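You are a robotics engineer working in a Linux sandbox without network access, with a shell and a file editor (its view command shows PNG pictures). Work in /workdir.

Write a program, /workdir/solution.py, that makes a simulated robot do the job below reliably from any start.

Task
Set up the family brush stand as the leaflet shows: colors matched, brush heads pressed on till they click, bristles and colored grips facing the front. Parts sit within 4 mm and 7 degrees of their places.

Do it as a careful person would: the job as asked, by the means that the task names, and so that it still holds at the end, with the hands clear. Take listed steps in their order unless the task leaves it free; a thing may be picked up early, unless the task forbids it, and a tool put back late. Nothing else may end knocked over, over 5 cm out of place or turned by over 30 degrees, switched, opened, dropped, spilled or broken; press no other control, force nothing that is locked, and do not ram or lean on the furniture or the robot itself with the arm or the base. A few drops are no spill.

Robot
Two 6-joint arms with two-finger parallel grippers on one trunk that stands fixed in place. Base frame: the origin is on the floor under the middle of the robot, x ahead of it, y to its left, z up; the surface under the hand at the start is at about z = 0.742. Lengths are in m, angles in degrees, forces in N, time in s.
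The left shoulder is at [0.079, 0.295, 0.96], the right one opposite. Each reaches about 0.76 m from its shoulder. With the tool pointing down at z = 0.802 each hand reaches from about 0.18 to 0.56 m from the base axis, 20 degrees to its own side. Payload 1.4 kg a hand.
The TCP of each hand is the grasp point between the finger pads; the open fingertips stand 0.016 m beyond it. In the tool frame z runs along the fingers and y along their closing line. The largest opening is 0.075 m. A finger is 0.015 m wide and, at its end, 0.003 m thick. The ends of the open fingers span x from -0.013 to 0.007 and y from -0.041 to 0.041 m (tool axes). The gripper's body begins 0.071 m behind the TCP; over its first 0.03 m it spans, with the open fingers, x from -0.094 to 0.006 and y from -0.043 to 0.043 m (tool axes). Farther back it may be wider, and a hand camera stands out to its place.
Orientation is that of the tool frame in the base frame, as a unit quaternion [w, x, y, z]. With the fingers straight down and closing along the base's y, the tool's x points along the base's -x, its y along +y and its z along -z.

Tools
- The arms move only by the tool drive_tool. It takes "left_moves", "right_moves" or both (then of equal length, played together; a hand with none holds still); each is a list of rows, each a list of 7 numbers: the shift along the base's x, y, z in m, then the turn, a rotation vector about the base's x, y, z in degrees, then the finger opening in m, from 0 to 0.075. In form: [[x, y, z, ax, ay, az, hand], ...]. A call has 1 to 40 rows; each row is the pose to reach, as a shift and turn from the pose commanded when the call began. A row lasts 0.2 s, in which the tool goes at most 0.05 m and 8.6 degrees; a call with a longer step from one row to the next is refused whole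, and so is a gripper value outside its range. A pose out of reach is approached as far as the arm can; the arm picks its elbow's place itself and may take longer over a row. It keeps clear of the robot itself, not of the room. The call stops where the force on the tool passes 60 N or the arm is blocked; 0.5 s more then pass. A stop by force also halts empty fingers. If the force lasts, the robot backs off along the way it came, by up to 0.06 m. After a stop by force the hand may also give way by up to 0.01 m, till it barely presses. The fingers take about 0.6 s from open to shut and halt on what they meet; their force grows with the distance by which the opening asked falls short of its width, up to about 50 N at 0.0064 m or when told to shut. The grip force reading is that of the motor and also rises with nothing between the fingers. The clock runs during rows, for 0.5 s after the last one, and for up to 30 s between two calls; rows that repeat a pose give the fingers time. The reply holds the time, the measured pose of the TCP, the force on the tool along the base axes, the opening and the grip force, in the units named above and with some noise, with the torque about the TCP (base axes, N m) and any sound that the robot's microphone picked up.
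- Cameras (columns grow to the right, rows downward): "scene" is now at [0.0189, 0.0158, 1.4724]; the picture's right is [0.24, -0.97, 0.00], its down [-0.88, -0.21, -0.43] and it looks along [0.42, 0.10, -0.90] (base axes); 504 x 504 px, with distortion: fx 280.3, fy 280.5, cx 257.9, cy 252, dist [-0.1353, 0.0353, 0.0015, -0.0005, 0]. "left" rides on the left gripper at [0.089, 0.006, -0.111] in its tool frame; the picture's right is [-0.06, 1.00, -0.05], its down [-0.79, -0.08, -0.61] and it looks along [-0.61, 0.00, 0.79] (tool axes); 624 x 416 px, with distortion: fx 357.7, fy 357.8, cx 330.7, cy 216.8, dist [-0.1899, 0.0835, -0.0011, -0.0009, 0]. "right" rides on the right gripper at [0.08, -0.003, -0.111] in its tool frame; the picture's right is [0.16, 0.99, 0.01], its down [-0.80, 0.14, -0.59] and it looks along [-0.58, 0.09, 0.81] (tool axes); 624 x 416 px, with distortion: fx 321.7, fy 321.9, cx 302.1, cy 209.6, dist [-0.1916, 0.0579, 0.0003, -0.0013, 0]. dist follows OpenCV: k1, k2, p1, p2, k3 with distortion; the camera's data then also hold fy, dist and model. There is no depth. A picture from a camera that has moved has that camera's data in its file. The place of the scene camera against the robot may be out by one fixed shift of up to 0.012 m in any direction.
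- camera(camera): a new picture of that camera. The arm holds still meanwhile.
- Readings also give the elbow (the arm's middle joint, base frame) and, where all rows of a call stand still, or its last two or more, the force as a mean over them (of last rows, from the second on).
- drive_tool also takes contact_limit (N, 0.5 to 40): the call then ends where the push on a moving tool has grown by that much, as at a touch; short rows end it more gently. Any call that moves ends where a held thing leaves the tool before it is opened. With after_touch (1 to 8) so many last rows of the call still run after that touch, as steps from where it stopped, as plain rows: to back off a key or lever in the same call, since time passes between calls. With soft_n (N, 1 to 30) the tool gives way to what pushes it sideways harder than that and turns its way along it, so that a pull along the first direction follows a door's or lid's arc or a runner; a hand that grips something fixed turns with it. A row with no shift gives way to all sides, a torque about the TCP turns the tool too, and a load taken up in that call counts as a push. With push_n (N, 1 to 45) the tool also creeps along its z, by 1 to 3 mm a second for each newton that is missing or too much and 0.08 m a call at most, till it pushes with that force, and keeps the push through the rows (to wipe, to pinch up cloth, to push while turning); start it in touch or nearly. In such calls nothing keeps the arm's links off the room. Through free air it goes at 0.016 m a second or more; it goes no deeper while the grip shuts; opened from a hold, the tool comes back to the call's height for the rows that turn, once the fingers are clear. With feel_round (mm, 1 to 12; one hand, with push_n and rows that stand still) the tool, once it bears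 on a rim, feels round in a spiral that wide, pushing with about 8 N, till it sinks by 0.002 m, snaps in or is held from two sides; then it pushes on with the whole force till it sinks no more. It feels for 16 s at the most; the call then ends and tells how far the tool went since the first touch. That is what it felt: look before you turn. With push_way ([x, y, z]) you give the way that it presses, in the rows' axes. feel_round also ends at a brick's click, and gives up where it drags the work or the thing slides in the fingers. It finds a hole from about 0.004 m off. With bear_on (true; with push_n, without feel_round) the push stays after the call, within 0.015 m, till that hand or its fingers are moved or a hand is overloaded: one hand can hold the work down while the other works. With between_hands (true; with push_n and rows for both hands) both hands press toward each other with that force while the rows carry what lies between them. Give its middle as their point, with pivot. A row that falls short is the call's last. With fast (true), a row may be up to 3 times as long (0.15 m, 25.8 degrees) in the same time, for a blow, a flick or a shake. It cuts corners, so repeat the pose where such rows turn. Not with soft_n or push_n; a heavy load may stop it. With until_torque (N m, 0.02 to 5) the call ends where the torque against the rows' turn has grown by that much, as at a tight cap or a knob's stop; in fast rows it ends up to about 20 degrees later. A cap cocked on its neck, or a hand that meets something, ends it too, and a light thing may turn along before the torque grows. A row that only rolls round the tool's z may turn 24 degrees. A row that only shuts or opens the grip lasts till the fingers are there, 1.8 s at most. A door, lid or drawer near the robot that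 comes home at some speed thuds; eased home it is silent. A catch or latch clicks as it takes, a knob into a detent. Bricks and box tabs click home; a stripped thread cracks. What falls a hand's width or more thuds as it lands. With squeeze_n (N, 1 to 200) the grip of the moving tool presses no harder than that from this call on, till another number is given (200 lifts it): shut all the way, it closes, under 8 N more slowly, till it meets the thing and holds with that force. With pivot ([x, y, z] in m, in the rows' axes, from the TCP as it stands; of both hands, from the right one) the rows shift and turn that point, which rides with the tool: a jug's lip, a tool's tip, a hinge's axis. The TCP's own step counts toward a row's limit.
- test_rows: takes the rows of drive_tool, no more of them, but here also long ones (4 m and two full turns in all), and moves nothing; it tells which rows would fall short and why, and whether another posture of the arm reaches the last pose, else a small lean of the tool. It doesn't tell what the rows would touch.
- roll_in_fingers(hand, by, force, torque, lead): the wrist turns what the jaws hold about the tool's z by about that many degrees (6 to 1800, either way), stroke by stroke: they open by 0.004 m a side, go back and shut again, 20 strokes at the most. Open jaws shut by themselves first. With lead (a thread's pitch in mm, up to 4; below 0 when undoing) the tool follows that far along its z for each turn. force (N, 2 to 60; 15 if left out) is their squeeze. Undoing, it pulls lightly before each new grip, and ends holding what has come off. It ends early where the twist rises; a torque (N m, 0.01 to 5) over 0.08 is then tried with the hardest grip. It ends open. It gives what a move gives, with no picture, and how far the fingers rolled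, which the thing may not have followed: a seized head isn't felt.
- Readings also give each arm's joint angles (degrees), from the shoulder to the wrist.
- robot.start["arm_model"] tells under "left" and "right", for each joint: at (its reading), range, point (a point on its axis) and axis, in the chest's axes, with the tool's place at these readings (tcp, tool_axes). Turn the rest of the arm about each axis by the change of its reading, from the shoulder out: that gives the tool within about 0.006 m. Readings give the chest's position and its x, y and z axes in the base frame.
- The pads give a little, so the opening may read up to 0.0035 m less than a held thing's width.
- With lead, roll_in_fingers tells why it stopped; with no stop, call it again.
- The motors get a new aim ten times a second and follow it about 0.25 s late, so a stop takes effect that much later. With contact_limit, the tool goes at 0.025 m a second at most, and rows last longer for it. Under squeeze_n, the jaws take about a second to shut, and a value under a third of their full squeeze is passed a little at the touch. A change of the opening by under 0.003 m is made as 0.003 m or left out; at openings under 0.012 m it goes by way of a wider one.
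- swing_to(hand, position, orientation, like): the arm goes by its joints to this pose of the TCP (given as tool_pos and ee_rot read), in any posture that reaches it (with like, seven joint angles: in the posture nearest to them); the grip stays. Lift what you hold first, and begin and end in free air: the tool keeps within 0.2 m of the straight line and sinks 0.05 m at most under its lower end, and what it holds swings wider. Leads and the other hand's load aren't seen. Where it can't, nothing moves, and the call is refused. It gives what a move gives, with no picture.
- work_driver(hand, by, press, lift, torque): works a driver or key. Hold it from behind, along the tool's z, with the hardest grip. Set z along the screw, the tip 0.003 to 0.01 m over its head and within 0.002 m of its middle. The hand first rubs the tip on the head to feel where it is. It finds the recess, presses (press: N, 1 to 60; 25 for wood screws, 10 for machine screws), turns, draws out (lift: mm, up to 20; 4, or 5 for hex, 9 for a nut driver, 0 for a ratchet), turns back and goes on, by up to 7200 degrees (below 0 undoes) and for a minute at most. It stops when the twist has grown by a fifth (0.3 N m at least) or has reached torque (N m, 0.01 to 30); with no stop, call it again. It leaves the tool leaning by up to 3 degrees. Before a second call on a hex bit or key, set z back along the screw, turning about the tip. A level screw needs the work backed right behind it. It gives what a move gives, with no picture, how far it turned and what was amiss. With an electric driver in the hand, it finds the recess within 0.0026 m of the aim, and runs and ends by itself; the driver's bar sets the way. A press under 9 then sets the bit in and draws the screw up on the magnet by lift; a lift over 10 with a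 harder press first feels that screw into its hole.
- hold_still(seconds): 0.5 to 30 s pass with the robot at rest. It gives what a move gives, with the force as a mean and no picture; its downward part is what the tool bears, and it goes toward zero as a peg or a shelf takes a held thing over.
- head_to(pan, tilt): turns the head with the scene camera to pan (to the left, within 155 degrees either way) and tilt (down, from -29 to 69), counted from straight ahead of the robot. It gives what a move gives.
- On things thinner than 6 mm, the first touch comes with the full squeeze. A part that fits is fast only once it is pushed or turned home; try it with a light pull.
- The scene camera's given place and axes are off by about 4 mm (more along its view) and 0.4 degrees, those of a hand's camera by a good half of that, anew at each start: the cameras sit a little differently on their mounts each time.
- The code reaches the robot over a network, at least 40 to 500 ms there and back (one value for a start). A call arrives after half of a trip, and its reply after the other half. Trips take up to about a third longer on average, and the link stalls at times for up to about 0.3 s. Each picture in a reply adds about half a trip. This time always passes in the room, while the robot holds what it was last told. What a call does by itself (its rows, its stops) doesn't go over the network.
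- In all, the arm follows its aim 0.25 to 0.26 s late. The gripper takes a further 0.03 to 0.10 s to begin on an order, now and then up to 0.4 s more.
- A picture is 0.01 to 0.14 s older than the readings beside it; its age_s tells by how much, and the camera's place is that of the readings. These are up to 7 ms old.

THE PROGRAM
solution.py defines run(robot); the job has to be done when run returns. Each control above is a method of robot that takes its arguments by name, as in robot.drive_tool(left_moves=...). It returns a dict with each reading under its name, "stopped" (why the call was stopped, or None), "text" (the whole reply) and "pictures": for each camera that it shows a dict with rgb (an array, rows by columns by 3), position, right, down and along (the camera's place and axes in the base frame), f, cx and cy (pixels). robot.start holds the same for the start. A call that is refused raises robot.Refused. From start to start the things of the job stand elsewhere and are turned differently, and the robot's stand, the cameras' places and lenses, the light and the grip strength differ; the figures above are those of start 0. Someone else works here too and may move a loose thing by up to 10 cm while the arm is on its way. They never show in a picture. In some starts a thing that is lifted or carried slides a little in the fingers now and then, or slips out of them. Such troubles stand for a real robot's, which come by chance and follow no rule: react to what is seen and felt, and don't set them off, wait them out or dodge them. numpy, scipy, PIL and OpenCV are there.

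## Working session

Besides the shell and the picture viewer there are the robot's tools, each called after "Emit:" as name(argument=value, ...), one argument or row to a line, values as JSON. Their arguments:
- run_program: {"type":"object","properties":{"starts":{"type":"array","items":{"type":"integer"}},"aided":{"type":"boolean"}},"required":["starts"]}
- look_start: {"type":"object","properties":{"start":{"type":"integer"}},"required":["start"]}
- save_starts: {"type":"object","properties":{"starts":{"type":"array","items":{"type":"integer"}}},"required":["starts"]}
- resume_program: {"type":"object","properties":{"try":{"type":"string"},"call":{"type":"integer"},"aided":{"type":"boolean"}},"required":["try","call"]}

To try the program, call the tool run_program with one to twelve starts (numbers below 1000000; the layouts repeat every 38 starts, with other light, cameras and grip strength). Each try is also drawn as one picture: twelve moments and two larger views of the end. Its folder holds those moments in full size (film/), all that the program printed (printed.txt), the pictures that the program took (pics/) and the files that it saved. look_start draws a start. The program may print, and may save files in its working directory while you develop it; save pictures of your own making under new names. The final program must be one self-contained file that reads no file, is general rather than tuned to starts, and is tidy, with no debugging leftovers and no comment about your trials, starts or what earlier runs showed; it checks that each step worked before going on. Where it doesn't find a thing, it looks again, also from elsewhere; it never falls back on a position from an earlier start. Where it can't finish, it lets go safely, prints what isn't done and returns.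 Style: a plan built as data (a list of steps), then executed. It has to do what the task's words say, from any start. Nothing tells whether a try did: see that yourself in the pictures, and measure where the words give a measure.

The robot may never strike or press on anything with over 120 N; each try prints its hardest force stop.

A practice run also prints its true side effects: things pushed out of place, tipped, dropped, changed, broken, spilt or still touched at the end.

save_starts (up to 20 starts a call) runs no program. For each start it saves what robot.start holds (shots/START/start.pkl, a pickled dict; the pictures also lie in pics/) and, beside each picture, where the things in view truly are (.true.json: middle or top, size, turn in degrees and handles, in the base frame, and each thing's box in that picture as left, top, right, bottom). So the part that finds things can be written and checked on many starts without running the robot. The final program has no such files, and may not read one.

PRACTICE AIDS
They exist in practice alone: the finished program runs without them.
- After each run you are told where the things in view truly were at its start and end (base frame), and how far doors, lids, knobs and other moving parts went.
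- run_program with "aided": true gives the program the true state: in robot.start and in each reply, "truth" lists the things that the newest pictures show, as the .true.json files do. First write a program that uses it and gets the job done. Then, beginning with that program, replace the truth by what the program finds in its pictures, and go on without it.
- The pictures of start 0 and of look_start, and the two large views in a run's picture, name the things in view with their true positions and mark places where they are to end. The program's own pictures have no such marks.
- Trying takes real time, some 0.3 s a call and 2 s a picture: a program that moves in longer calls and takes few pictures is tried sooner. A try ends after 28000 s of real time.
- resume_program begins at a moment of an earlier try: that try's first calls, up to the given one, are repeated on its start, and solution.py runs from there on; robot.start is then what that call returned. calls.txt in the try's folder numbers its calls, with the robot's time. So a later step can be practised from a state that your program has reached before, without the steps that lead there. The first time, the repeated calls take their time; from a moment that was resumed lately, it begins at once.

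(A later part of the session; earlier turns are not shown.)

```bash
cd /workdir; wc -l src/*.py tmp/dev.py; cat mk.sh; cat src/p9_skills.py src/pa_plan.py
```

```text
   192 src/p1_geometry.py
   125 src/p2_shapes.py
    74 src/p3_parts.py
   185 src/p4_pictures.py
   220 src/p5_filter.py
   196 src/p6_arm.py
   276 src/p7_world.py
   250 src/p8_planning.py
   434 src/p9_skills.py
    28 src/pa_plan.py
   123 tmp/dev.py
  2103 total
#!/bin/bash
cd /workdir; cat src/p*.py tmp/dev.py "$@" > solution.py; python3 -m py_compile solution.py


# ---------------------------------------------------------------- looking

HEAD_VIEWS = [(3, 58), (20, 55), (-15, 55), (3, 45), (3, 68)]
# Distance, azimuth (against the line from the shoulder) and pitch of the views for a search.
SEARCH_VIEWS = [(370, 0, 10), (360, 35, 20), (360, -35, 20), (290, 15, 0), (290, -60, 20), (290, 60, 20)]


class Scout:
    """Moves the hands about and finds things with the cameras."""

    def __init__(self, robot):
        self.robot, self.world = robot, World(robot)
        self.arms, self.picture = list(self.world.arms.values()), None
        self.parked, self.read = set(), set()

    def look(self, arm):
        self.picture = self.world.shoot(arm.camera)
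        return self.world.study(self.picture)

    def go(self, arm, tool, opening):
        goal = arm.solve(tool)
        if joint_margin(goal) < -1.5:
            raise Trouble('the place is out of reach')
        arm.follow(route(self.world, arm, goal, opening), 110 if arm.held else 170, opening=opening)

    def park(self, arm):
        if arm not in self.parked:
            side = SIDES[arm.side]
            self.go(arm, shift(285, 440 * side, 1025) @ aim(28 * side, 25), arm.opening)
            self.parked.add(arm)

    def clear_hands(self):
        for arm in self.arms:
            self.park(arm)

    def travel(self, arm, tool, opening=None):
        for other in self.arms:
            if other is not arm:
                self.park(other)
        self.parked.discard(arm)
        self.go(arm, tool, arm.opening if opening is None else opening)

    def view(self, arm, target, distance, swing, pitch):
        """Looks at a place with one hand's camera. Returns the matches, or None if there is no such view."""
        azimuth = heading(target - shoulder(arm.side)) + swing
        tool = viewpoint(self.world, arm, target, distance, azimuth, pitch)[1]
        if tool is None:
            return None
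        self.travel(arm, tool, 75)
        return self.look(arm)

    def inspect(self, thing, azimuth=None, pitch=25, distance=190):
        """Looks at a thing from close by, with the hand that has the better view. Tells whether it is there."""
        target, options = thing.middle(), []
        for arm in self.arms:
            way = heading(target - shoulder(arm.side)) + RANDOM.uniform(-40, 40) if azimuth is None else azimuth
            shortfall, tool = viewpoint(self.world, arm, target, distance + thing.radius, way, pitch)
            options.append((shortfall + (arm in self.parked), arm, tool))
        _, arm, tool = min(options, key=lambda option: option[0])
        if tool is None:
            raise Trouble(f'there is no view of the {thing.name}')
        self.travel(arm, tool, 75)
        match = self.look(arm).get(thing)
        return bool(match and match.good)

    def overlook(self, things):
        """Looks for large things with the scene camera."""
        self.clear_hands()
        for pan, dip in HEAD_VIEWS:
            self.robot.head_to(pan=pan, tilt=dip)
            picture = self.world.shoot(self.world.overview)
            self.world.study(picture)
            for thing in things:
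                if not thing.known:
                    self.world.find(picture, thing, np.array([700 if thing.kind == 'leaflet' else 440, 70]),
                                    480 if thing.kind == 'tray' else 280)
            if all(thing.known for thing in things):
                return

    def spot(self, things, centre, radius):
        """Looks for the things in the last picture, and drops finds that it does not bear out."""
        for thing in things:
            if thing.known and not thing.holder and thing.missed >= np.clip(thing.seen, 1, 2):
                thing.known = False
            if not thing.known:
                self.world.find(self.picture, thing, centre, radius)

    def search(self, things, centre, radius, views=SEARCH_VIEWS, times=2):
        """Looks at a place from several sides, till each of the things has been seen there so many times."""
        centre = np.r_[centre[:2], self.world.table() + 10]
        arm = min(self.arms, key=lambda arm: norm(centre - shoulder(arm.side)))
        for view in views:
            if all(thing.known and thing.seen >= times for thing in things):
                break
            if self.view(arm, centre, *view) is not None:
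                self.spot(things, centre, radius)

    def search_everywhere(self, things):
        for centre in zip(*grid([330, 500], [-330, -150, 30, 210, 390])):
            self.search(things, np.array(centre), 200, SEARCH_VIEWS[1:4])
        for thing in things:
            if not thing.known:
                raise Trouble(f'the {thing.name} is nowhere to be seen')

    def survey(self):
        """Finds all the things of the job."""
        world = self.world
        for kind in ('leaflet', 'stand', 'tray', 'tray', 'cup', 'floss', 'saucer', 'head', 'head', 'head'):
            world.add(kind)
        for colour in COLOURS:
            world.add('handle', colour)
            world.add('ring', colour)
        self.overlook(world.named('leaflet', 'stand', 'tray'))
        stand = world.named('stand')[0]
        for arm, kinds in zip(self.arms, (('cup', 'floss', 'handle'), ('saucer', 'ring', 'head'))):
            if stand.known:
                self.view(arm, stand.place(), 370, 20, 25)
            trays = [tray for tray in world.named('tray') if tray.known]
            for tray in sorted(trays, key=lambda tray: -SIDES[arm.side] * tray.place()[1]):
                self.search(world.named(*kinds), tray.place(), 220, times=3)
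        self.search_everywhere([thing for thing in world.things if thing.kind not in SCENERY])
        for tray in trays:
            world.furnish(tray, min(world.named('handle', 'head'), key=lambda t: norm(t.place() - tray.place())).kind)

    def recognise(self, thing):
        """Tells whether the thing is at or near the place where it should be."""
        for distance, leeway in ((190, 0), (240, 3), (170, 5)):
            thing.loosen([leeway] * 6 if thing.radius < 50 else [leeway, leeway, 0, 0, 0, leeway / 2])
            if self.inspect(thing, distance=distance):
                thing.missed = 0
                return True
        return False

    def relocate(self):
        """Finds the things again that are no longer where they were seen."""
        for thing in self.world.things:
            if thing.known and thing.missed > 2 and not thing.holder and thing.kind not in SCENERY:
                thing.known = self.recognise(thing)
        for thing in self.world.things:
            if not thing.known and thing.kind not in SCENERY:
                self.search([thing], thing.place(), MOVED_BY + 30)
                if not thing.known and thing.kind == 'stand':
                    self.overlook([thing])
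                self.search_everywhere([thing])

    def read_turn(self, thing):
        """Looks at a handle's grip or a head's bristles till it is clear which way they face."""
        for swing in (25, -25, 60, -60, 0, 100, -100):
            if thing.doubt() < 1.5 and thing in self.read:
                return
            if self.inspect(thing, yaw(thing.pose()) + 90 + swing, 35 if thing.kind == 'handle' else 15,
                            180 if thing.kind == 'handle' else 160):
                self.read.add(thing)
            if thing.kind == 'head':
                self.world.read_bristles(self.picture, thing)
            if thing.missed > 1:
                thing.known = False
                raise Trouble(f'the {thing.name} is not where it was')


# ---------------------------------------------------------------- handling

FIT_LENGTH = 14     # a head has to be pressed over the last part of its way
FLEX = 0.3          # mm by which the hand gives way unseen for each N
TURN_SLACK = 2.5
# Where to try to put a thing in, along and across the line of sight.
TRIALS = [(0, 0), (0, 0), (2, 0), (-2, 0), (0, 2), (0, -2), (4, 0), (-4, 0)]


class Seat:
    """A place for a thing, given against the thing that bears it, or a spot to stand it on."""

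    def __init__(self, bearer, offset):
        self.bearer, self.offset = bearer, offset

    def pose(self):
        if not self.bearer:
            return self.offset
        to_front = turn(2, -yaw(self.bearer.local()) if self.bearer.seated() else 0)
        return self.bearer.pose() @ to_front @ self.offset

    def height(self, thing):
        return thing.place()[2] - self.pose()[2, 3]

    def holds(self, thing):
        off = inverse(self.pose()) @ thing.pose()
        return norm(off[:2, 3]) < 3 and abs(off[2, 3]) < 2.6 and tilt(off) < 4

    def turn_left(self, thing):
        """The turn that would make the thing face the front."""
        return wrap(yaw(self.pose()) - yaw(thing.pose()), SYMMETRY[thing.kind]) if thing.kind in SYMMETRY else 0


class Worker(Scout):
    """Picks things up and puts them in their places."""

    def __init__(self, robot):
        super().__init__(robot)
        self.seats, self.last_grasp = {}, None

    def confirm(self, arm, thing, place):
        match = self.look(arm).get(thing)
        if match and match.share > 0.3 and not match.good or norm(thing.place() - place) > 12:
            thing.missed += 3
            raise Trouble(f'the {thing.name} is not where it was')

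    def grasp(self, thing, grasp):
        arm, place = grasp.arm, thing.place()
        self.travel(arm, thing.pose() @ grasp.tool @ shift(z=-grasp.back), grasp.opening)
        for back in (0.4 * grasp.back, 0):
            self.confirm(arm, thing, place)
            self.last_grasp = grasp
            arm.glide(thing.pose() @ grasp.tool @ shift(z=-back), 30)
        self.look(arm)
        arm.settle(thing.pose() @ grasp.tool, [1.3, 1.3, 1.2, 3, 3, 4], tries=6)
        arm.grip(0, HOLDS[thing.kind].squeeze)
        if abs(arm.gap - grasp.width) > 4.5:
            thing.missed += 3
            raise Trouble(f'the fingers missed the {thing.name}')
        thing.pass_to(arm)
        thing.loosen([0.8, 0.8, 0.4, 1.2, 1.2, 1])
        self.centre_in_fingers(thing)
        self.look(arm)

    def centre_in_fingers(self, thing):
        """Tells the filter that the thing's axis lies midway between the pads."""
        state, local = self.world.state, thing.local()
        state.loosen(thing.slots, [0, 2, 0, 0, 0, 0])
        level = (np.array([0, 0, 8]) - local[:3, 3]) @ local[:3, 2]
        arms = np.outer([level - 15, level + 15], local[:3, 2])
        rows = state.pick(thing.slots, np.array([lever(arm)[1] for arm in arms]))
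        state.tell(rows, -local[1, 3] - arms[:, 1], [0.3, 0.3])

    def still_held(self):
        return self.last_grasp.arm.gap > 0.6 * self.last_grasp.width

    def watch(self, thing):
        """Checks that the thing is still in the fingers and looks how it sits there."""
        if not self.still_held():
            raise Trouble(f'the {thing.name} has slipped out of the fingers')
        return self.look(thing.holder)

    def release(self):
        grasp, self.last_grasp = self.last_grasp, None
        arm, thing = grasp.arm, grasp.arm.held
        arm.relax()
        if thing:
            thing.pass_to(None)
            thing.loosen([1, 1, 1.5, 1.5, 1.5, 1])
        arm.grip(grasp.opening)
        arm.back_off(grasp.back)
        match = self.look(arm).get(thing)
        if thing and not (match and match.good):
            thing.missed += 3

    def bring(self, thing, frame, speed=30, force=0.0):
        thing.holder.glide(frame @ inverse(thing.local()), speed, force)

    def line_up(self, thing, seat, offset, tolerance):
        """Holds the thing at an offset from its seat, going by the pictures."""
        limits = [tolerance, tolerance, 1.6, 2.5, 2.5, 1.6 if thing.kind in SYMMETRY else 6]
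        for _ in range(3):
            self.watch(thing)
            goal = pose(offset) @ seat.pose()
            if norm(difference(goal, thing.pose()) / limits) < 1.2:
                break
            thing.holder.settle(goal, limits, thing.local(), 8)

    def sink(self, thing, seat, height, leeway, force=0.0):
        """Lowers the thing straight down to a height over its seat, and tells whether it got there."""
        self.bring(thing, shift(z=height - seat.height(thing)) @ thing.pose() if height else seat.pose(), 12, force)
        if seat.height(thing) < height + leeway + 1:
            self.watch(thing)
        return seat.height(thing) < height + leeway

    def insert(self, thing, seat):
        """Brings the held thing into its seat; a head only as far as it goes without pressing."""
        arm, depth = thing.holder, HOLDS[thing.kind].depth
        place = seat.bearer.place()
        self.travel(arm, shift(z=depth + HOVER) @ seat.pose() @ inverse(thing.local()))
        self.watch(thing)
        along, start = unit((thing.place() - arm.camera.pose()[:3, 3]) * [1, 1, 0]), depth
        for count, (ahead, aside) in enumerate(TRIALS):
            offset = ahead * along + aside * np.cross(UP, along) + (start + 3) * UP
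            self.bring(thing, pose(offset) @ seat.pose())
            self.line_up(thing, seat, offset, 0.6)
            if seat.bearer.missed > 1 or norm(seat.bearer.place() - place) > 15:
                seat.bearer.missed += 3
                raise Trouble(f'the {seat.bearer.name} is not where it was')
            entered = depth < 7 or start < depth - 7 or self.sink(thing, seat, depth - 7, 4)
            if entered and (thing.kind == 'head' or self.sink(thing, seat, 0, 2, force=2) or count > 1):
                return
            start = seat.height(thing) if entered else depth
        raise Trouble(f'the {thing.name} does not go in')

    def press(self, head, seat):
        """Presses a head onto its shaft, harder and harder, till it clicks."""
        arm, clicks, force = head.holder, head.holder.clicks, 0
        home = seat.pose() @ inverse(head.local())
        arm.grip(0, 200)
        while arm.clicks == clicks and force < 52 and tilt(head.pose()) < 7 and self.still_held():
            height = np.clip(seat.height(head) + FLEX * force - 3, 0, FIT_LENGTH)
            force += 4
            arm.bear(shift(z=height) @ home, force)
        height = np.clip(seat.height(head) + FLEX * force, 0, FIT_LENGTH)
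        arm.bear(shift(z=height) @ home, 1)
        self.watch(head)
        if arm.clicks == clicks and seat.height(head) > 2:
            raise Trouble('the head does not click')

    def stand_on(self, thing, spot):
        """Stands the held thing on a free spot."""
        seat = Seat(None, spot)
        self.travel(thing.holder, shift(z=LIFT) @ spot @ inverse(thing.local()))
        self.watch(thing)
        self.bring(thing, shift(z=5) @ spot)
        self.touch_down(thing, seat)

    def touch_down(self, thing, seat):
        self.line_up(thing, seat, 2.5 * UP, 1.2)
        self.sink(thing, seat, -0.5, 2, force=0.5)
        self.release()

    def twist(self, thing, angle):
        """Turns a thing where it stands, as far toward angle as one grasp allows."""
        grasp, amount = plan_stroke(self.world, thing, angle)
        start = yaw(thing.pose())
        self.grasp(thing, grasp)
        arm, foot = grasp.arm, pose(thing.place())
        angles = start + np.linspace(0, amount, int(abs(amount) / 4) + 2)
        arm.follow(arm.solve(shift(z=2.5) @ foot @ turn(2, angles) @ inverse(thing.local())), 60)
        self.touch_down(thing, Seat(None, foot @ turn(2, angles[-1])))

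    def advance(self, thing, seat):
        """Does one thing that brings a part nearer to sitting in its seat."""
        if thing.kind == 'head':
            self.read_turn(thing)
        grasp, ending, spot = plan_carry(self.world, thing, seat.pose())
        if thing.kind == 'head' and spot is None and abs(yaw(ending)) > 1:
            self.twist(thing, -yaw(ending))
            return
        self.grasp(thing, grasp)
        self.bring(thing, shift(z=LIFT) @ thing.pose())
        self.watch(thing)
        if spot is not None:
            self.stand_on(thing, spot @ ending)
            return
        self.insert(thing, Seat(seat.bearer, seat.offset @ ending))
        if thing.kind == 'head':
            self.press(thing, seat)
        seat.bearer.loosen([0.4, 0.4, 0, 0, 0, 1 if seat.bearer.seated() else 0.1])
        self.release()

    def fasten(self, thing, seat):
        """Tells the filter that the thing stands upright in its seat and moves with what bears it."""
        state, play = self.world.state, HOLDS[thing.kind].play
        thing.pass_to(seat.bearer)
        thing.loosen([0.3, 0.3, 0.7, 0.5, 0.5, 0])
        errors = difference(seat.offset @ turn(2, yaw(thing.local())), thing.local())
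        state.tell(state.pick(thing.slots[:5]), errors[:5], [play, play, 0.2, 0.12, 0.12])
        self.seats[thing] = seat

    def work_on(self, thing, seat):
        """Does what the part needs next, and tells whether it is finished."""
        self.relocate()
        if not thing.seated():
            if not seat.holds(thing) and norm(thing.place() - seat.pose()[:3, 3]) < 15:
                self.inspect(thing)
            if not seat.holds(thing):
                self.advance(thing, seat)
                return False
            self.fasten(thing, seat)
        if thing.kind == 'handle':
            if abs(seat.turn_left(thing)) < 20 + 2 * thing.doubt():
                self.read_turn(thing)
            if abs(seat.turn_left(thing)) > TURN_SLACK:
                self.twist(thing, seat.turn_left(thing))
                return False
        return True

    def fit(self, thing, seat):
        """Gets one part into its seat, facing the front."""
        mishaps = 0
        for _ in range(20):
            try:
                if self.work_on(thing, seat):
                    return
            except Trouble:
                mishaps += 1
                if mishaps > 5:
                    raise
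                self.recover()
        raise Trouble(f'the {thing.name} does not sit right')

    def assemble(self, *parts):
        """Fits parts that are given as (name, name of the bearer, place on the bearer); the farthest comes first."""
        jobs = [(name, Seat(self.world.named(bearer)[0], shift(*place))) for name, bearer, place in parts]
        for name, seat in sorted(jobs, key=lambda job: -job[1].pose()[0, 3]):
            spare = [thing for thing in self.world.named(name) if thing not in self.seats]
            self.fit(min(spare, key=lambda thing: norm(thing.place() - seat.pose()[:3, 3])), seat)

    def put_aside(self, thing):
        """Stands the held thing on the nearest free spot that its hand can reach."""
        arm, world, grasp = thing.holder, self.world, self.last_grasp
        for place in sorted(free_spots(world, thing), key=lambda place: norm(place - thing.place())):
            spots = pose(place) @ turn(2, np.arange(0, 360, 10))
            tools = spots @ inverse(thing.local())
            margin = np.min([joint_margin(arm.solve(shift(z=up) @ tools)) for up in (0, LIFT)], 0)
            merit = np.minimum(margin, clearance(world, shift(z=8) @ tools, hand_balls(arm), grasp.opening))
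            if merit.max() > 3:
                self.stand_on(thing, spots[(merit + 0.01 * margin).argmax()])
                return
        raise Trouble(f'there is no place to put the {thing.name} down')

    def recover(self):
        """Gets the hand empty and free after something has gone wrong."""
        if not self.last_grasp:
            return
        thing = self.last_grasp.arm.held
        if thing and self.still_held():
            thing.holder.rise(LIFT)
            self.put_aside(thing)
        else:
            self.release()

    def give_up(self):
        """Lets go safely and takes the hands away."""
        for action in (self.recover, self.clear_hands):
            try:
                action()
            except (Trouble, self.robot.Refused) as trouble:
                print(f'The hands may not be clear, because {trouble}.')


# ---------------------------------------------------------------- the job

PLAN = [
    ('find the stand and the parts', 'survey', []),
    ('floss into its slot', 'assemble', [('floss', 'stand', (SLOT, 0, DECK))]),
    ('saucer into its circle', 'assemble', [('saucer', 'stand', (CIRCLE, 0, DECK))]),
    ('cup onto the saucer', 'assemble', [('cup', 'saucer', (0, 0, SAUCER_FLOOR))]),
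    ('handles into their sockets, grips to the front', 'assemble',
     [(f'{colour} handle', 'stand', (SOCKETS[colour], 0, DECK)) for colour in COLOURS]),
    ('rings onto their handles', 'assemble',
     [(f'{colour} ring', f'{colour} handle', (0, 0, SHOULDER)) for colour in COLOURS]),
    ('heads pressed on, bristles to the front', 'assemble',
     [('head', f'{colour} handle', (0, 0, COLLAR)) for colour in COLOURS]),
    ('hands clear', 'clear_hands', []),
]


def run(robot):
    worker = Worker(robot)
    for number, (_, action, arguments) in enumerate(PLAN):
        try:
            getattr(worker, action)(*arguments)
        except (Trouble, robot.Refused) as trouble:
            print(f'Stopped because {trouble}. Not done:', '; '.join(step[0] for step in PLAN[number:]))
            worker.give_up()
            return
```

```bash
cd /workdir; cat tmp/dev.py; cat tmp/ed.py
```

```text
import sys, pickle, time, traceback
np.set_printoptions(precision=2, suppress=True, linewidth=220)
class Spy:
    def __init__(s, robot):
        s.r=robot; s.start=dict(robot.start); s.now=[]; s.t=0
        if len(s.start.get('pictures',{}))<3: s.start['pictures']=pickle.load(open('/workdir/shots/0/start.pkl','rb'))['pictures']
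        s.Refused=robot.Refused; s.log=[('start',{},robot.start)]; s.keep(robot.start); s.last=None
    def keep(s,o):
        s.now=o.get('truth',[]); s.t=o.get('time_s',s.t)
    def __getattr__(s,name):
        def call(**kw):
            o=s.last=getattr(s.r,name)(**kw); s.log.append((name,kw,{**o,'pictures':list(o.get('pictures',()))})); s.keep(o)
            for l in o['text'].splitlines():
                if any(k in l.lower() for k in('sound','click','thud','heard','slip','microphone')): print('   ##',len(s.log)-1,l[:200])
            if o.get('stopped'): print('   ## stopped',len(s.log)-1,o['stopped'])
            return o
        return call
    def dump(s): pickle.dump(s.log,open('calls.pkl','wb'))
KIND={'stand':'stand','tray':'tray','handle':'handle','head':'head','ring':'ring','saucer':'saucer','cup':'cup','box':'floss'}
def true_of(t,truth):
    c=[x for x in truth if 'size' in x and KIND.get(x['name'].split()[-1])==t.kind and (not t.colour or x['name'].startswith(t.colour))]
    return min(c,key=lambda x:norm(true_pose(x)[:3,3]-t.place())) if c and t.base is not None else None
def nearest(w,t,truth):
    x=true_of(t,truth)
    return np.r_[t.middle()-true_pose(x)[:3,3]-(x['foot_top_z'][1]-x['foot_top_z'][0])*500*UP,wrap(yaw(t.pose())-x['yaw'],SYMMETRY[t.kind]) if t.kind in SYMMETRY else 0] if x else None
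def true_pose(t):
    k=KIND.get(t['name'].split()[-1]); T=pose(np.r_[t['centre'][:2],t['foot_top_z'][0]]*1000)@turn(2,t['yaw'])
    return T@shift(0,1.5) if k=='head' else T
def from_truth(w,truth,noise=3):
    for t in truth:
        k=KIND.get(t['name'].split()[-1])
        if not k or 'size' not in t: continue
        c=t['name'].split()[0]; th=w.add(k,c if c in COLOURS else None); T=true_pose(t); th.true=t
        lv=0.03 if k in('stand','tray') else 0.2
        th.put(T,[noise,noise,20,lv,lv,2])
        z0=[x for x in truth if 'stand' in x['name']][0]['foot_top_z'][0]
        w.state.x[w.table_slot]=z0*1000
        w.rest(th,round((t['foot_top_z'][0]-z0)*250)*4,0.1)
def overlay(w,pic,matches,name=None,S=2):
    im=cv2.resize(pic.rgb[...,::-1].astype(np.uint8),None,fx=S,fy=S,interpolation=cv2.INTER_CUBIC)
    cs,_=cv2.findContours(cv2.resize(pic.blocked,None,fx=S,fy=S).astype(np.uint8),cv2.RETR_LIST,cv2.CHAIN_APPROX_SIMPLE); cv2.drawContours(im,cs,-1,(0,255,255),1)
    for t,m in matches.items():
        if hasattr(m,'outline'):
            for u in m.outline.lay(m.view)[0]: cv2.circle(im,tuple(int(k) for k in ((u+.5)*S-.5)*8),8,(255,0,255) if m.good else (0,0,255),-1,cv2.LINE_AA,3)
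    if pic.camera.arm: im=im[::-1,::-1].copy()
    if name: cv2.putText(im,name,(5,25),0,0.8,(0,255,255),2); cv2.imwrite(name+'.jpg',im,[1,80])
    return im
def brief(ms): return ' '.join(f"{t.name.replace(' ','')}{'' if m.good else '!'}({m.count},{m.quality:.2f},{m.score:.2f},{m.surprise:.0f})" for t,m in ms.items())
def fmt(v): return '['+' '.join(f'{x:.1f}' for x in v)+']' if v is not None else '-'
Plain=Worker
class Debug(Plain):
    def __init__(s,robot):
        global K; K=s
        sys.stdout=open('out.txt','w',buffering=1); s.spy=Spy(robot); s.focus=[]; s.seat=None; s.seen={}; super().__init__(s.spy); w=s.world
        shoot,find,widely=w.shoot,w.find,w.match_widely
        def shoot2(cam):
            snap=snapshot(w,s); p=shoot(cam); pickle.dump((snap,s.spy.last['pictures'][cam.name],cam.name,s.spy.now),open(f's{s.n():03d}.pkl','wb'))
            for x in s.spy.now:
                if 'size' in x and x['name']!='brush head': s.seen[x['name']]=x
                elif 'size' in x: s.seen[tuple(np.round(np.array(x['centre'])*40))]=x
            return p
        def find2(p,t,*a,**k):
            m=find(p,t,*a,**k)
            if m: print('   found',s.n(),t.name,f'{m.merit:.2f}',fmt(t.place()),fmt(nearest(w,t,s.spy.now)))
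            return m
        def widely2(p,t,m,*a):
            r=widely(p,t,m,*a)
            if r is not m and t.kind!='tray': print('    wide',t.name,f'{m.merit:.2f},{m.surprise:.0f}->{r.merit:.2f}',fmt(difference(r.view,r.start)))
            return r
        w.shoot,w.find,w.match_widely=shoot2,find2,widely2
    def n(s): return len(s.spy.log)-1
    def look(s,arm):
        ms=super().look(arm); f=[t for t in s.focus if t.base is not None]
        print('   ',s.n(),arm.side[0],brief({t:m for t,m in ms.items() if t in f or not m.good and m.share>.5 and m.count>30 and t.kind!='tray'}),*[fmt(nearest(s.world,t,s.spy.now)) for t in f],s.rel())
        return ms
    def rel(s):
        if len(s.focus)<2: return ''
        t,b=s.focus; r='est'+fmt(difference(t.pose(),s.seat.pose())); x,y=true_of(t,s.spy.now),true_of(b,s.spy.now)
        if x and y: r+=' true'+fmt(difference(true_pose(x),true_pose(y)@s.seat.offset)[[0,1,2,5]])+f" tilt {x['tilt']},{y['tilt']}"
        return r
    def survey(s):
        super().survey(); print('SURVEY',s.n(),*[f"{t.name.replace(' ','')}{t.seen}{fmt(nearest(s.world,t,list(s.seen.values())))}" for t in s.world.things])
    def grasp(s,t,g):
        s.focus=[t]; print(' grasp',s.n(),t.name,g.arm.side,'pitch',round(np.arccos(-g.tool[2,2])/RAD),'z',round(g.tool[2,3]),'q',fmt(g.arm.solve(t.pose()@g.tool)),f'doubt {t.doubt():.1f}'); super().grasp(t,g)
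        print('   gap',round(g.arm.gap,1),'in hand',fmt(difference(inverse(t.local()),g.tool)))
    def insert(s,t,seat):
        s.focus=[t,seat.bearer]; s.seat=seat; print(' insert',s.n(),t.name,f'ending {yaw(seat.offset):.0f},{tilt(seat.offset):.0f}'); return super().insert(t,seat)
    def sink(s,t,seat,h,*a,**k):
        r=super().sink(t,seat,h,*a,**k)
        if not r: print('  BLOCKED',s.n(),t.name,f'{seat.height(t):.1f} for {h}')
        return r
    def twist(s,t,a): print(' twist',s.n(),t.name,round(a,1)); return super().twist(t,a)
    def stand_on(s,t,p): print(' stand_on',s.n(),t.name,fmt(p[:3,3])); return super().stand_on(t,p)
    def inspect(s,t,*a,**k):
        s.focus=[t]; print('  inspect',t.name,f'doubt {t.doubt():.1f}'); return super().inspect(t,*a,**k)
    def work_on(s,t,seat):
        try: r=super().work_on(t,seat)
        except Trouble as e: print('TROUBLE',s.n(),e,[f.name for f in traceback.extract_tb(e.__traceback__)][1:]); raise
        if r: s.focus=[t,seat.bearer]; s.seat=seat; print('DONE',s.n(),f'{s.spy.t:.0f}s',t.name,s.rel()); s.focus=[]
        return r
Worker=Debug; plain_run=run
def run(robot):
    try: plain_run(robot)
    except Exception: traceback.print_exc(file=sys.stdout); raise
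    finally: K.spy.dump()

def plain(o): return {k:(v.copy() if isinstance(v,np.ndarray) else v) for k,v in vars(o).items() if isinstance(v,(np.ndarray,int,float,str,bool,np.number,np.bool_)) or v is None}
def snapshot(w,k=None):
    d=dict(state=plain(w.state),w=plain(w),ov=plain(w.overview),arms={s:(plain(a),plain(a.camera)) for s,a in w.arms.items()},things=[(plain(t),t.holder and (t.holder.side if isinstance(t.holder,Arm) else w.things.index(t.holder)),len(t.solids)) for t in w.things])
    if k: d['seats']={w.things.index(t):(w.things.index(s.bearer),s.offset) for t,s in k.seats.items()}; d['parked']=[a.side for a in k.parked]; g=k.last_grasp; d['grasp']=g and (g.arm.side,g.tool,g.width,g.back)
    return d
def load_into(w,d,k=None):
    for p,h,*n in d['things']:
        t=w.add(p['kind'],p['colour']); t.known=True; vars(t).update({k:v for k,v in p.items() if k not in('radius','height')})
        if t.kind=='tray' and n and n[0]>1: t.set_shape(fittings('handle' if n[0]==4 else 'head')+shape('tray',None))
    vars(w.state).update(d['state']); vars(w).update(d['w']); vars(w.overview).update(d['ov'])
    for s,(a,c) in d['arms'].items(): vars(w.arms[s]).update(a); vars(w.arms[s].camera).update(c)
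    for t,(p,h,*_) in zip(w.things,d['things']):
        if h in w.arms: t.holder=w.arms[h]; t.holder.held=t
        elif h is not None: t.holder=w.things[h]
    if k:
        k.seats={w.things[t]:Seat(w.things[b],o) for t,(b,o) in d['seats'].items()}; k.parked={w.arms[s] for s in d['parked']}; g=d['grasp']; k.last_grasp=g and Grasp(w.arms[g[0]],*g[1:])
import glob
def F(k): return glob.glob(f'/workdir/src/p{k}_*.py')[0] if not str(k).endswith('.py') else '/workdir/'+k
def sub(k,a,b):
    f=F(k); s=open(f).read(); assert s.count(a)==1,(f,a,s.count(a)); open(f,'w').write(s.replace(a,b))
def between(k,a,b,new):
    f=F(k); s=open(f).read(); assert s.count(a)==1,(f,a,s.count(a)); i=s.index(a); j=s.index(b,i+1) if b else len(s); open(f,'w').write(s[:i]+new+s[j:])
```

```bash
cd /workdir; cat src/p5_filter.py src/p6_arm.py
```

```text
# ---------------------------------------------------------------- estimation

class Filter:
    """A Kalman filter over everything that is not known exactly."""

    def __init__(self):
        self.x, self.P = np.zeros(0), np.zeros((0, 0))

    def add(self, sigmas, means=0.0):
        slots = len(self.x) + np.arange(len(sigmas))
        self.x, self.P = np.pad(self.x, (0, len(slots))), np.pad(self.P, (0, len(slots)))
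        self.x[slots] = means
        self.loosen(slots, sigmas)
        return slots

    def loosen(self, slots, sigmas):
        self.P[slots, slots] += np.square(sigmas)

    def fade(self, slots, sigmas, keep=0.0):
        """Keeps only that share of what is known about the slots."""
        self.x[slots] *= keep
        self.P[slots] *= keep
        self.P[:, slots] *= keep
        self.loosen(slots, np.multiply(sigmas, np.sqrt(1 - keep ** 2)))

    def pick(self, slots, weights=None):
        rows = np.zeros((len(slots) if weights is None else len(weights), len(self.x)))
        rows[:, slots] = np.eye(len(slots)) if weights is None else weights
        return rows

    def recast(self, slots, rows):
        """Lets the slots stand for the error of rows @ x from now on."""
        mapping = np.eye(len(self.x))
        mapping[slots] = rows
        self.x[slots], self.P = 0, mapping @ self.P @ mapping.T

    def covariance(self, rows):
        return rows @ self.P @ rows.T

    def update(self, rows, information, pull):
        """Takes in a measurement of rows @ x, given as its information matrix and vector."""
        link = self.P @ rows.T
        gain = link @ np.linalg.inv(np.eye(len(rows)) + information @ rows @ link)
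        self.x = self.x + gain @ pull
        self.P = self.P - gain @ information @ link.T
        self.P = (self.P + self.P.T) / 2

    def tell(self, rows, errors, sigmas):
        weights = 1 / np.square(sigmas)
        self.update(rows, np.diag(weights), weights * errors)


class Thing:
    """A thing of the job. Its pose is kept against its holder: a hand, another thing, or none."""

    def __init__(self, state, kind, colour=None):
        self.state, self.kind, self.colour = state, kind, colour
        self.name, self.slots = ' '.join(filter(None, (colour, kind))), state.add(np.zeros(6))
        self.set_shape(shape(kind, colour))
        self.base, self.holder, self.known, self.seen, self.missed = None, None, False, 0, 0
        self.votes = np.zeros(len(ROUND))

    def set_shape(self, solids):
        self.solids, self.bodies = solids, [solid for solid in solids if isinstance(solid, Solid)]
        corners = np.vstack([carry(solid.at, [solid.low, solid.high]) for solid in self.bodies])
        self.radius, self.height = np.abs(corners[:, :2]).max(), corners[:, 2].max()

    def put(self, frame, sigmas):
        self.base, self.holder, self.known = frame, None, True
        self.state.fade(self.slots, sigmas)

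    def in_hand(self):
        return isinstance(self.holder, Arm)

    def seated(self):
        return isinstance(self.holder, Thing)

    def located(self):
        return self.known and (not self.seated() or self.holder.located())

    def pass_to(self, holder):
        """From now on the thing moves with this holder."""
        frame, rows = self.pose(), self.rows()
        if holder:
            origin = holder.pose()
            rows = both(origin).T @ (rows - lever(frame[:3, 3] - origin[:3, 3]) @ holder.rows())
            frame = inverse(origin) @ frame
        self.state.recast(self.slots, rows)
        if self.in_hand():
            self.holder.held = None
        self.base, self.holder = frame, holder
        if self.in_hand():
            holder.held = self

    def local(self):
        return nudge(self.base, self.state.x[self.slots])

    def pose(self):
        return self.holder.pose() @ self.local() if self.holder else self.local()

    def rows(self):
        """How the pose changes with the filter's state."""
        if not self.holder:
            return self.state.pick(self.slots)
        tool = self.holder.pose()
        return (self.state.pick(self.slots, both(tool))
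                + lever(tool[:3, :3] @ self.local()[:3, 3]) @ self.holder.rows())

    def place(self):
        return self.pose()[:3, 3]

    def middle(self):
        return carry(self.pose(), self.height / 2 * UP)

    def doubt(self):
        """How uncertain the thing's turn about its own axis is."""
        return np.sqrt(self.state.covariance(self.pose()[:3, 2] @ self.rows()[3:]))

    def loosen(self, sigmas):
        """Allows for a move of that size along and about the thing's own axes."""
        axes = both(self.local())
        self.state.P[np.ix_(self.slots, self.slots)] += axes @ np.diag(np.square(sigmas)) @ axes.T


class Camera:
    """A camera on a hand, or the scene camera if arm is None."""

    def __init__(self, state, name, data, arm=None):
        self.state, self.name, self.arm = state, name, arm
        given = Picture(data, self).given
        self.mount = inverse(arm.read) @ given if arm else given
        self.floor = np.array([5e-4, 5e-4, 4e-3, 0.15, 0.15, 0.15]) * (1 if arm else 3)
        self.slots = state.add([1.8, 1.8, 2.4, 0.2, 0.2, 0.2] if arm else [8, 8, 8, 0.6, 0.6, 0.6])
        self.shake = [0.15, 0.15, 0.15, 0.04, 0.04, 0.04] if arm else [1, 1, 1, 0.1, 0.1, 0.1]
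        self.jitter, self.finger_views = state.add(self.shake), 0

    def receive(self, data):
        picture = Picture(data, self)
        self.state.fade(self.jitter, self.shake)
        if self.arm:
            self.arm.note(picture.given @ inverse(self.mount))
        else:
            self.mount = picture.given
        return picture

    def block_fingers(self, picture):
        for corners in self.finger_pieces():
            pixels = picture.project(carry(inverse(self.local()), corners))
            cv2.fillConvexPoly(picture.blocked, cv2.convexHull(np.round(pixels).astype(np.int32)), 1)
        picture.blocked, picture.maps = cv2.dilate(picture.blocked, np.ones((5, 5))), {}

    def finger_pieces(self):
        half = self.arm.gap / 2
        for side in (1, -1):
            for piece in zip(FINGER, FINGER[1:]):
                yield np.array([(x, side * (half + y), z) for z, back, thick in piece
                                for x in (FINGER_FRONT, back) for y in (0, thick)])
        yield np.array([(x, y, z) for x in (8, -90) for y in (-half - 24, half + 24, 42, -42) for z in (-69, -95)])

    def local(self):
        return nudge(self.mount, self.state.x[self.slots])

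    def pose(self):
        frame = self.arm.pose() @ self.local() if self.arm else self.local()
        return frame @ nudge(np.eye(4), self.state.x[self.jitter])

    def rows(self):
        shaken = self.state.pick(self.jitter, both(self.pose()))
        if not self.arm:
            return shaken + self.state.pick(self.slots)
        tool = self.arm.pose()
        return (shaken + self.state.pick(self.slots, both(tool))
                + lever(tool[:3, :3] @ self.local()[:3, 3]) @ self.arm.rows())

    def view(self, thing):
        """The thing's pose in this camera's frame, and how it changes with the filter's state."""
        eye, frame = self.pose(), thing.pose()
        return inverse(eye) @ frame, both(eye).T @ (thing.rows() - lever(frame[:3, 3] - eye[:3, 3]) @ self.rows())


class Match:
    """The fit of a thing's outline to a picture, starting from a view with a covariance."""

    def __init__(self, picture, solids, view, covariance, screens, least):
        self.start, self.view, self.good = view, view, False
        self.quality = self.surprise = self.score = self.share = self.merit = 0.0
        outline = Outline(picture, solids, view, screens)
        self.count = len(outline)
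        if self.count < 14:
            return
        distance = norm(view[:3, 3])
        floor = picture.camera.floor * np.r_[[distance] * 3, 1, 1, 1]
        swell = np.hypot(0.2, 0.06 * picture.focal[0] / distance)
        twist = outline.search(view, covariance + np.diag(floor ** 2))
        for reach in (3, 2, 1.5):
            if reach > 1.5:
                outline = Outline(picture, solids, nudge(view, twist), screens)
            if len(outline) < 14:
                return
            pixels, normals, slopes = outline.lay(nudge(view, twist))
            offsets, found = picture.edges(pixels, normals, reach)
            wanted = offsets + slopes @ twist
            for _ in range(4):
                errors = wanted - slopes @ twist
                weights = found / (1 + (errors / (0.3 * reach)) ** 2) ** 1.5 / (0.1 + 0.002 * len(outline))
                # All edges of one outline may lie a little too far out or in together.
                common = slopes.T @ weights / (weights.sum() + 1 / swell ** 2)
                information = slopes.T @ (weights[:, None] * (slopes - common))
                softening = np.linalg.inv(np.eye(6) + information * floor ** 2)
                self.information = softening @ information
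                self.pull = softening @ (slopes - common).T @ (weights * wanted)
                scaled = np.linalg.solve(np.eye(6) + self.information @ covariance, self.pull)
                twist = covariance @ scaled + floor ** 2 * scaled
        self.view, self.surprise, self.count = nudge(view, twist), twist @ scaled, len(outline)
        self.quality = np.mean(found & (np.abs(wanted - slopes @ twist) < 0.7))
        self.score = outline.scores(self.view, np.zeros((1, 6)), 0)[0]
        self.outline, self.share, self.merit = outline, len(outline) / outline.whole, self.score + self.quality
        self.good = bool(self.quality > 0.42 and self.merit > least and self.surprise < 30)


# ---------------------------------------------------------------- the arms

STIFFNESS = np.array([80, 80, 80, 10, 10, 10]) * RAD
DRAG = np.array([0.3, 1.1, 0.9, 0.85, 0.6, 0.55])
PULSE_START = np.array([0.5, 2.2, 1.6, 1.4, 0.9, 0.9])
PULSE_GAIN = np.array([0.5, 0.75, 0.6, 0.5, 0.4, 0.4])
PULSE_SCATTER = np.array([0.08, 0.25, 0.2, 0.1, 0.1, 0.1])
SLACK = np.array([0.08, 0.1, 0.12, 0.2, 0.15, 0.15, 0.5, 0.5, 0.5])
SUBSETS = [np.array([k >> j & 1 for j in range(6)], bool) for k in range(1, 64)]


class Arm:
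    """Moves one arm, with its joints' friction and its calibration taken into account."""

    def __init__(self, robot, state, side):
        self.robot, self.state, self.side = robot, state, side
        self.errors = state.add([1, 1.5, 1.5, 3, 1.5, 1.5] + [0, 0.06, 0.15, 0.4, 0.6, 0] + [0.03] * 6 + [0.3] * 6,
                                [0] * 12 + [-0.11, -0.055, -0.01, -0.02, -0.04, -0.04] + [0] * 6).reshape(4, 6)
        self.footing = state.add([9, 3, 6, 0.3, 0.6, 0], [0, 0, 0, 0, -0.9, 0])
        self.slack = state.add(SLACK)
        self.q, self.held, self.clicks = None, None, 0
        self.bias, self.pulses = np.zeros(6), np.array([PULSE_START, PULSE_START])
        self.listen(robot.start)
        self.command, self.opening = self.q.copy(), min(self.gap, 75)
        self.camera = Camera(state, side, robot.start['pictures'][side], self)

    def listen(self, reply):
        """Takes in the readings of a reply."""
        told = pose(np.array(reply[self.side + '_tool_pos']) * 1000, from_quaternion(reply[self.side + '_ee_rot']))
        reckoned = links(self.side, np.delete(reply[self.side + '_joint angles'], 2))[-1]
        self.note(nudge(told, difference(reckoned, told) * [0, 0, 0, 0.5, 0.5, 0.5]))
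        self.gap = reply[self.side + '_finger_gap'] * 1000
        self.reply = reply

    def note(self, read):
        q = joint_angles(self.side, read)
        if self.q is not None:
            self.state.fade(self.slack, SLACK, np.exp(-norm(q - self.q) / 30))
        self.read, self.q = read, q
        self.torques = gravity_torques(self.side, links(self.side, q))

    def causes(self, q, torques, lead=0.0):
        """What the joints' errors are proportional to: one, load, play and angle."""
        return np.stack(np.broadcast_arrays(1, torques, np.tanh(2 * lead / DRAG), (q - [30, 20, 90, 50, 90, 0]) / 60), -2)

    def bend(self, causes):
        return (self.state.x[self.errors] * causes).sum(-2) + self.state.x[self.slack[:6]]

    def floor(self):
        """The shift and tilt of the whole arm."""
        twist = self.state.x[self.footing] + np.r_[self.state.x[self.slack[6:]], 0, 0, 0]
        return nudge(pose(shoulder(self.side)), twist) @ pose(-shoulder(self.side))

    def present_causes(self):
        return self.causes(self.q, self.torques, self.command - self.bias - self.q)

    def pose(self):
        """Where the tool truly is."""
        return self.floor() @ links(self.side, self.q + self.bend(self.present_causes()))[-1]

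    def twists(self, point):
        return joint_twists(self.side, links(self.side, self.q + self.bend(self.present_causes())),
                            carry(inverse(self.floor()), point))

    def rows(self):
        place, pick = self.pose()[:3, 3], self.state.pick
        twists = self.twists(place)
        return (pick(self.errors.ravel(), np.hstack([twists * cause for cause in self.present_causes()]))
                + pick(self.footing, lever(place - shoulder(self.side)))
                + pick(self.slack, np.c_[twists, np.eye(6)[:, :3]]))

    def solve(self, tool):
        """The joint readings at which the tool truly has this pose."""
        q = joint_angles(self.side, inverse(self.floor()) @ tool)
        return q - self.bend(self.causes(q, gravity_torques(self.side, links(self.side, q))))

    def send(self, commands, opening=None, **options):
        """Plays a list of joint commands, one row each."""
        self.opening = self.opening if opening is None else float(np.clip(opening, 0, 75))
        path = [self.command]
        for q in commands:
            q = np.clip(q, LOWEST - [0, 0, 5, 0, 0, 0], HIGHEST)
            step = difference(links(self.side, q)[-1], links(self.side, path[-1])[-1])
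            path += list(np.linspace(path[-1], q, int(max(norm(step[:3]) / 42, norm(step[3:]) / 7.5)) + 2)[1:])
        for first in range(1, len(path), 40):
            start, chunk = links(self.side, self.command)[-1], path[first:first + 40]
            rows = [[*map(float, difference(tool, start) * [1e-3, 1e-3, 1e-3, 1, 1, 1]), self.opening / 1000]
                    for tool in links(self.side, chunk)[-1]]
            self.listen(self.robot.drive_tool(**{self.side + '_moves': rows}, **options))
            self.command = chunk[-1]
            self.clicks += sum(line.startswith('heard') and ('snap' in line or 'click' in line)
                               for line in self.reply['text'].splitlines())
            if self.reply['stopped']:
                reason = self.reply['stopped']
                self.resume()
                raise Trouble(f'the {self.side} arm was stopped: {reason}')

    def resume(self):
        """Sets the commanded pose to where the arm is."""
        self.command = self.q.copy()
        self.listen(self.robot.swing_to(hand=self.side, position=[float(x) for x in self.read[:3, 3] / 1000],
                                        orientation=to_quaternion(self.read),
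                                        like=self.reply[self.side + '_joint angles']))

    def follow(self, path, speed=100.0, push=np.zeros(6), opening=None):
        """Goes through the joint angles of path. Each command leads its joint by what friction holds it back."""
        steps = [self.q]
        for q in path:
            twist = difference(links(self.side, q)[-1], links(self.side, steps[-1])[-1])
            count = int(max(norm(twist[:3]), 5 * norm(twist[3:])) / (0.2 * speed)) + 1
            steps += list(np.linspace(steps[-1], q, count + 1)[1:])
        steps = np.array(steps)
        ahead = steps[np.minimum(np.arange(len(steps)) + 2, len(steps) - 1)] - steps[np.maximum(np.arange(len(steps)) - 6, 0)]
        leads = DRAG * np.clip(ahead / 0.25, -1, 1)
        commands = steps + self.bias + leads + np.outer(np.linspace(0, 1, len(steps)), push)
        self.send([*commands, commands[-1], commands[-1]], opening)
        clear = np.abs(ahead[-1]) > 1
        if not push.any():
            self.bias += 0.25 * clear * np.clip(steps[-1] - self.q, -0.6, 0.6)

    def line(self, tool):
        """Joint angles along the straight way to a pose."""
        start = self.pose()
        twist = difference(tool, start)
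        count = int(max(norm(twist[:3]) / 15, norm(twist[3:]) / 4)) + 1
        path = [self.solve(nudge(start, twist * k / count)) for k in range(1, count + 1)]
        if joint_margin(np.array(path)).min() < -2:
            raise Trouble('out of reach')
        return path

    def glide(self, tool, speed=40.0, force=0.0):
        """Goes straight to a pose and presses down there with force (N)."""
        self.follow(self.line(tool), speed, self.pressing(force))

    def pressing(self, force):
        return -force * self.twists(self.pose()[:3, 3])[2] / RAD / 1000 / STIFFNESS

    def bear(self, tool, force):
        """Presses down with force (N) at a pose."""
        self.send([self.solve(tool) + self.bias + self.pressing(force)] * 4)

    def rise(self, height):
        self.slide(shift(z=np.linspace(0, height, 5)[1:]) @ self.pose())

    def back_off(self, distance):
        self.slide(self.pose() @ shift(z=-np.linspace(0, distance, 8)[1:]))

    def slide(self, tools):
        """Goes through the poses as closely as the joints allow."""
        self.follow(np.clip(self.solve(tools), LOWEST, HIGHEST), 40)

    def relax(self):
        self.send([self.q + self.bias])

    def settle(self, goal, tolerances, point=np.eye(4), tries=10):
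        """Brings a frame that rides on the tool to goal, with short pulses that break the joints' friction."""
        weights = 1 / np.asarray(tolerances, float)
        for _ in range(tries):
            frame = self.pose() @ point
            error = difference(goal, frame) * weights
            if norm(error) < 1:
                return True
            self.pulse(self.best_step(self.twists(frame[:3, 3]) * weights[:, None], error))
        return norm(difference(goal, self.pose() @ point) * weights) < 1

    @staticmethod
    def best_step(twists, error):
        """The step of the joints that is likely to leave the least error. Coarse joints stay out if they can."""
        best, least = None, np.inf
        for chosen in SUBSETS:
            effects, step = (twists[:, chosen] ** 2).sum(0), np.zeros(6)
            step[chosen] = np.linalg.solve(twists[:, chosen].T @ twists[:, chosen] + np.diag(0.01 * effects),
                                           twists[:, chosen].T @ error)
            cost = norm(twists @ step - error) ** 2 + effects @ (0.5 * PULSE_SCATTER ** 2 + 0.01 * step ** 2)[chosen]
            if cost < least:
                best, least = step, cost
        return best

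    def pulse(self, step):
        way, before = np.sign(step), self.q
        side, small = (way > 0).astype(int), np.abs(step) < 0.6
        rest = before + step + self.bias
        peak = before + self.bias + way * self.pulses[side, range(6)] + step / PULSE_GAIN
        if small.all():
            self.send([rest, peak, rest])
        else:
            lead = rest + way * DRAG
            self.send([np.where(small, rest, lead)] * 2 + [np.where(small, peak, lead), rest])
        shortfall = np.clip(way * (before + step - self.q), -0.4, 0.4)
        self.pulses[side, range(6)] += 0.6 * small * shortfall / PULSE_GAIN
        self.pulses = np.clip(self.pulses, 0.4 * PULSE_START, 1.9 * PULSE_START)

    def grip(self, opening, squeeze=None):
        self.send([self.command] * 2, opening, **({'squeeze_n': squeeze} if squeeze else {}))
```

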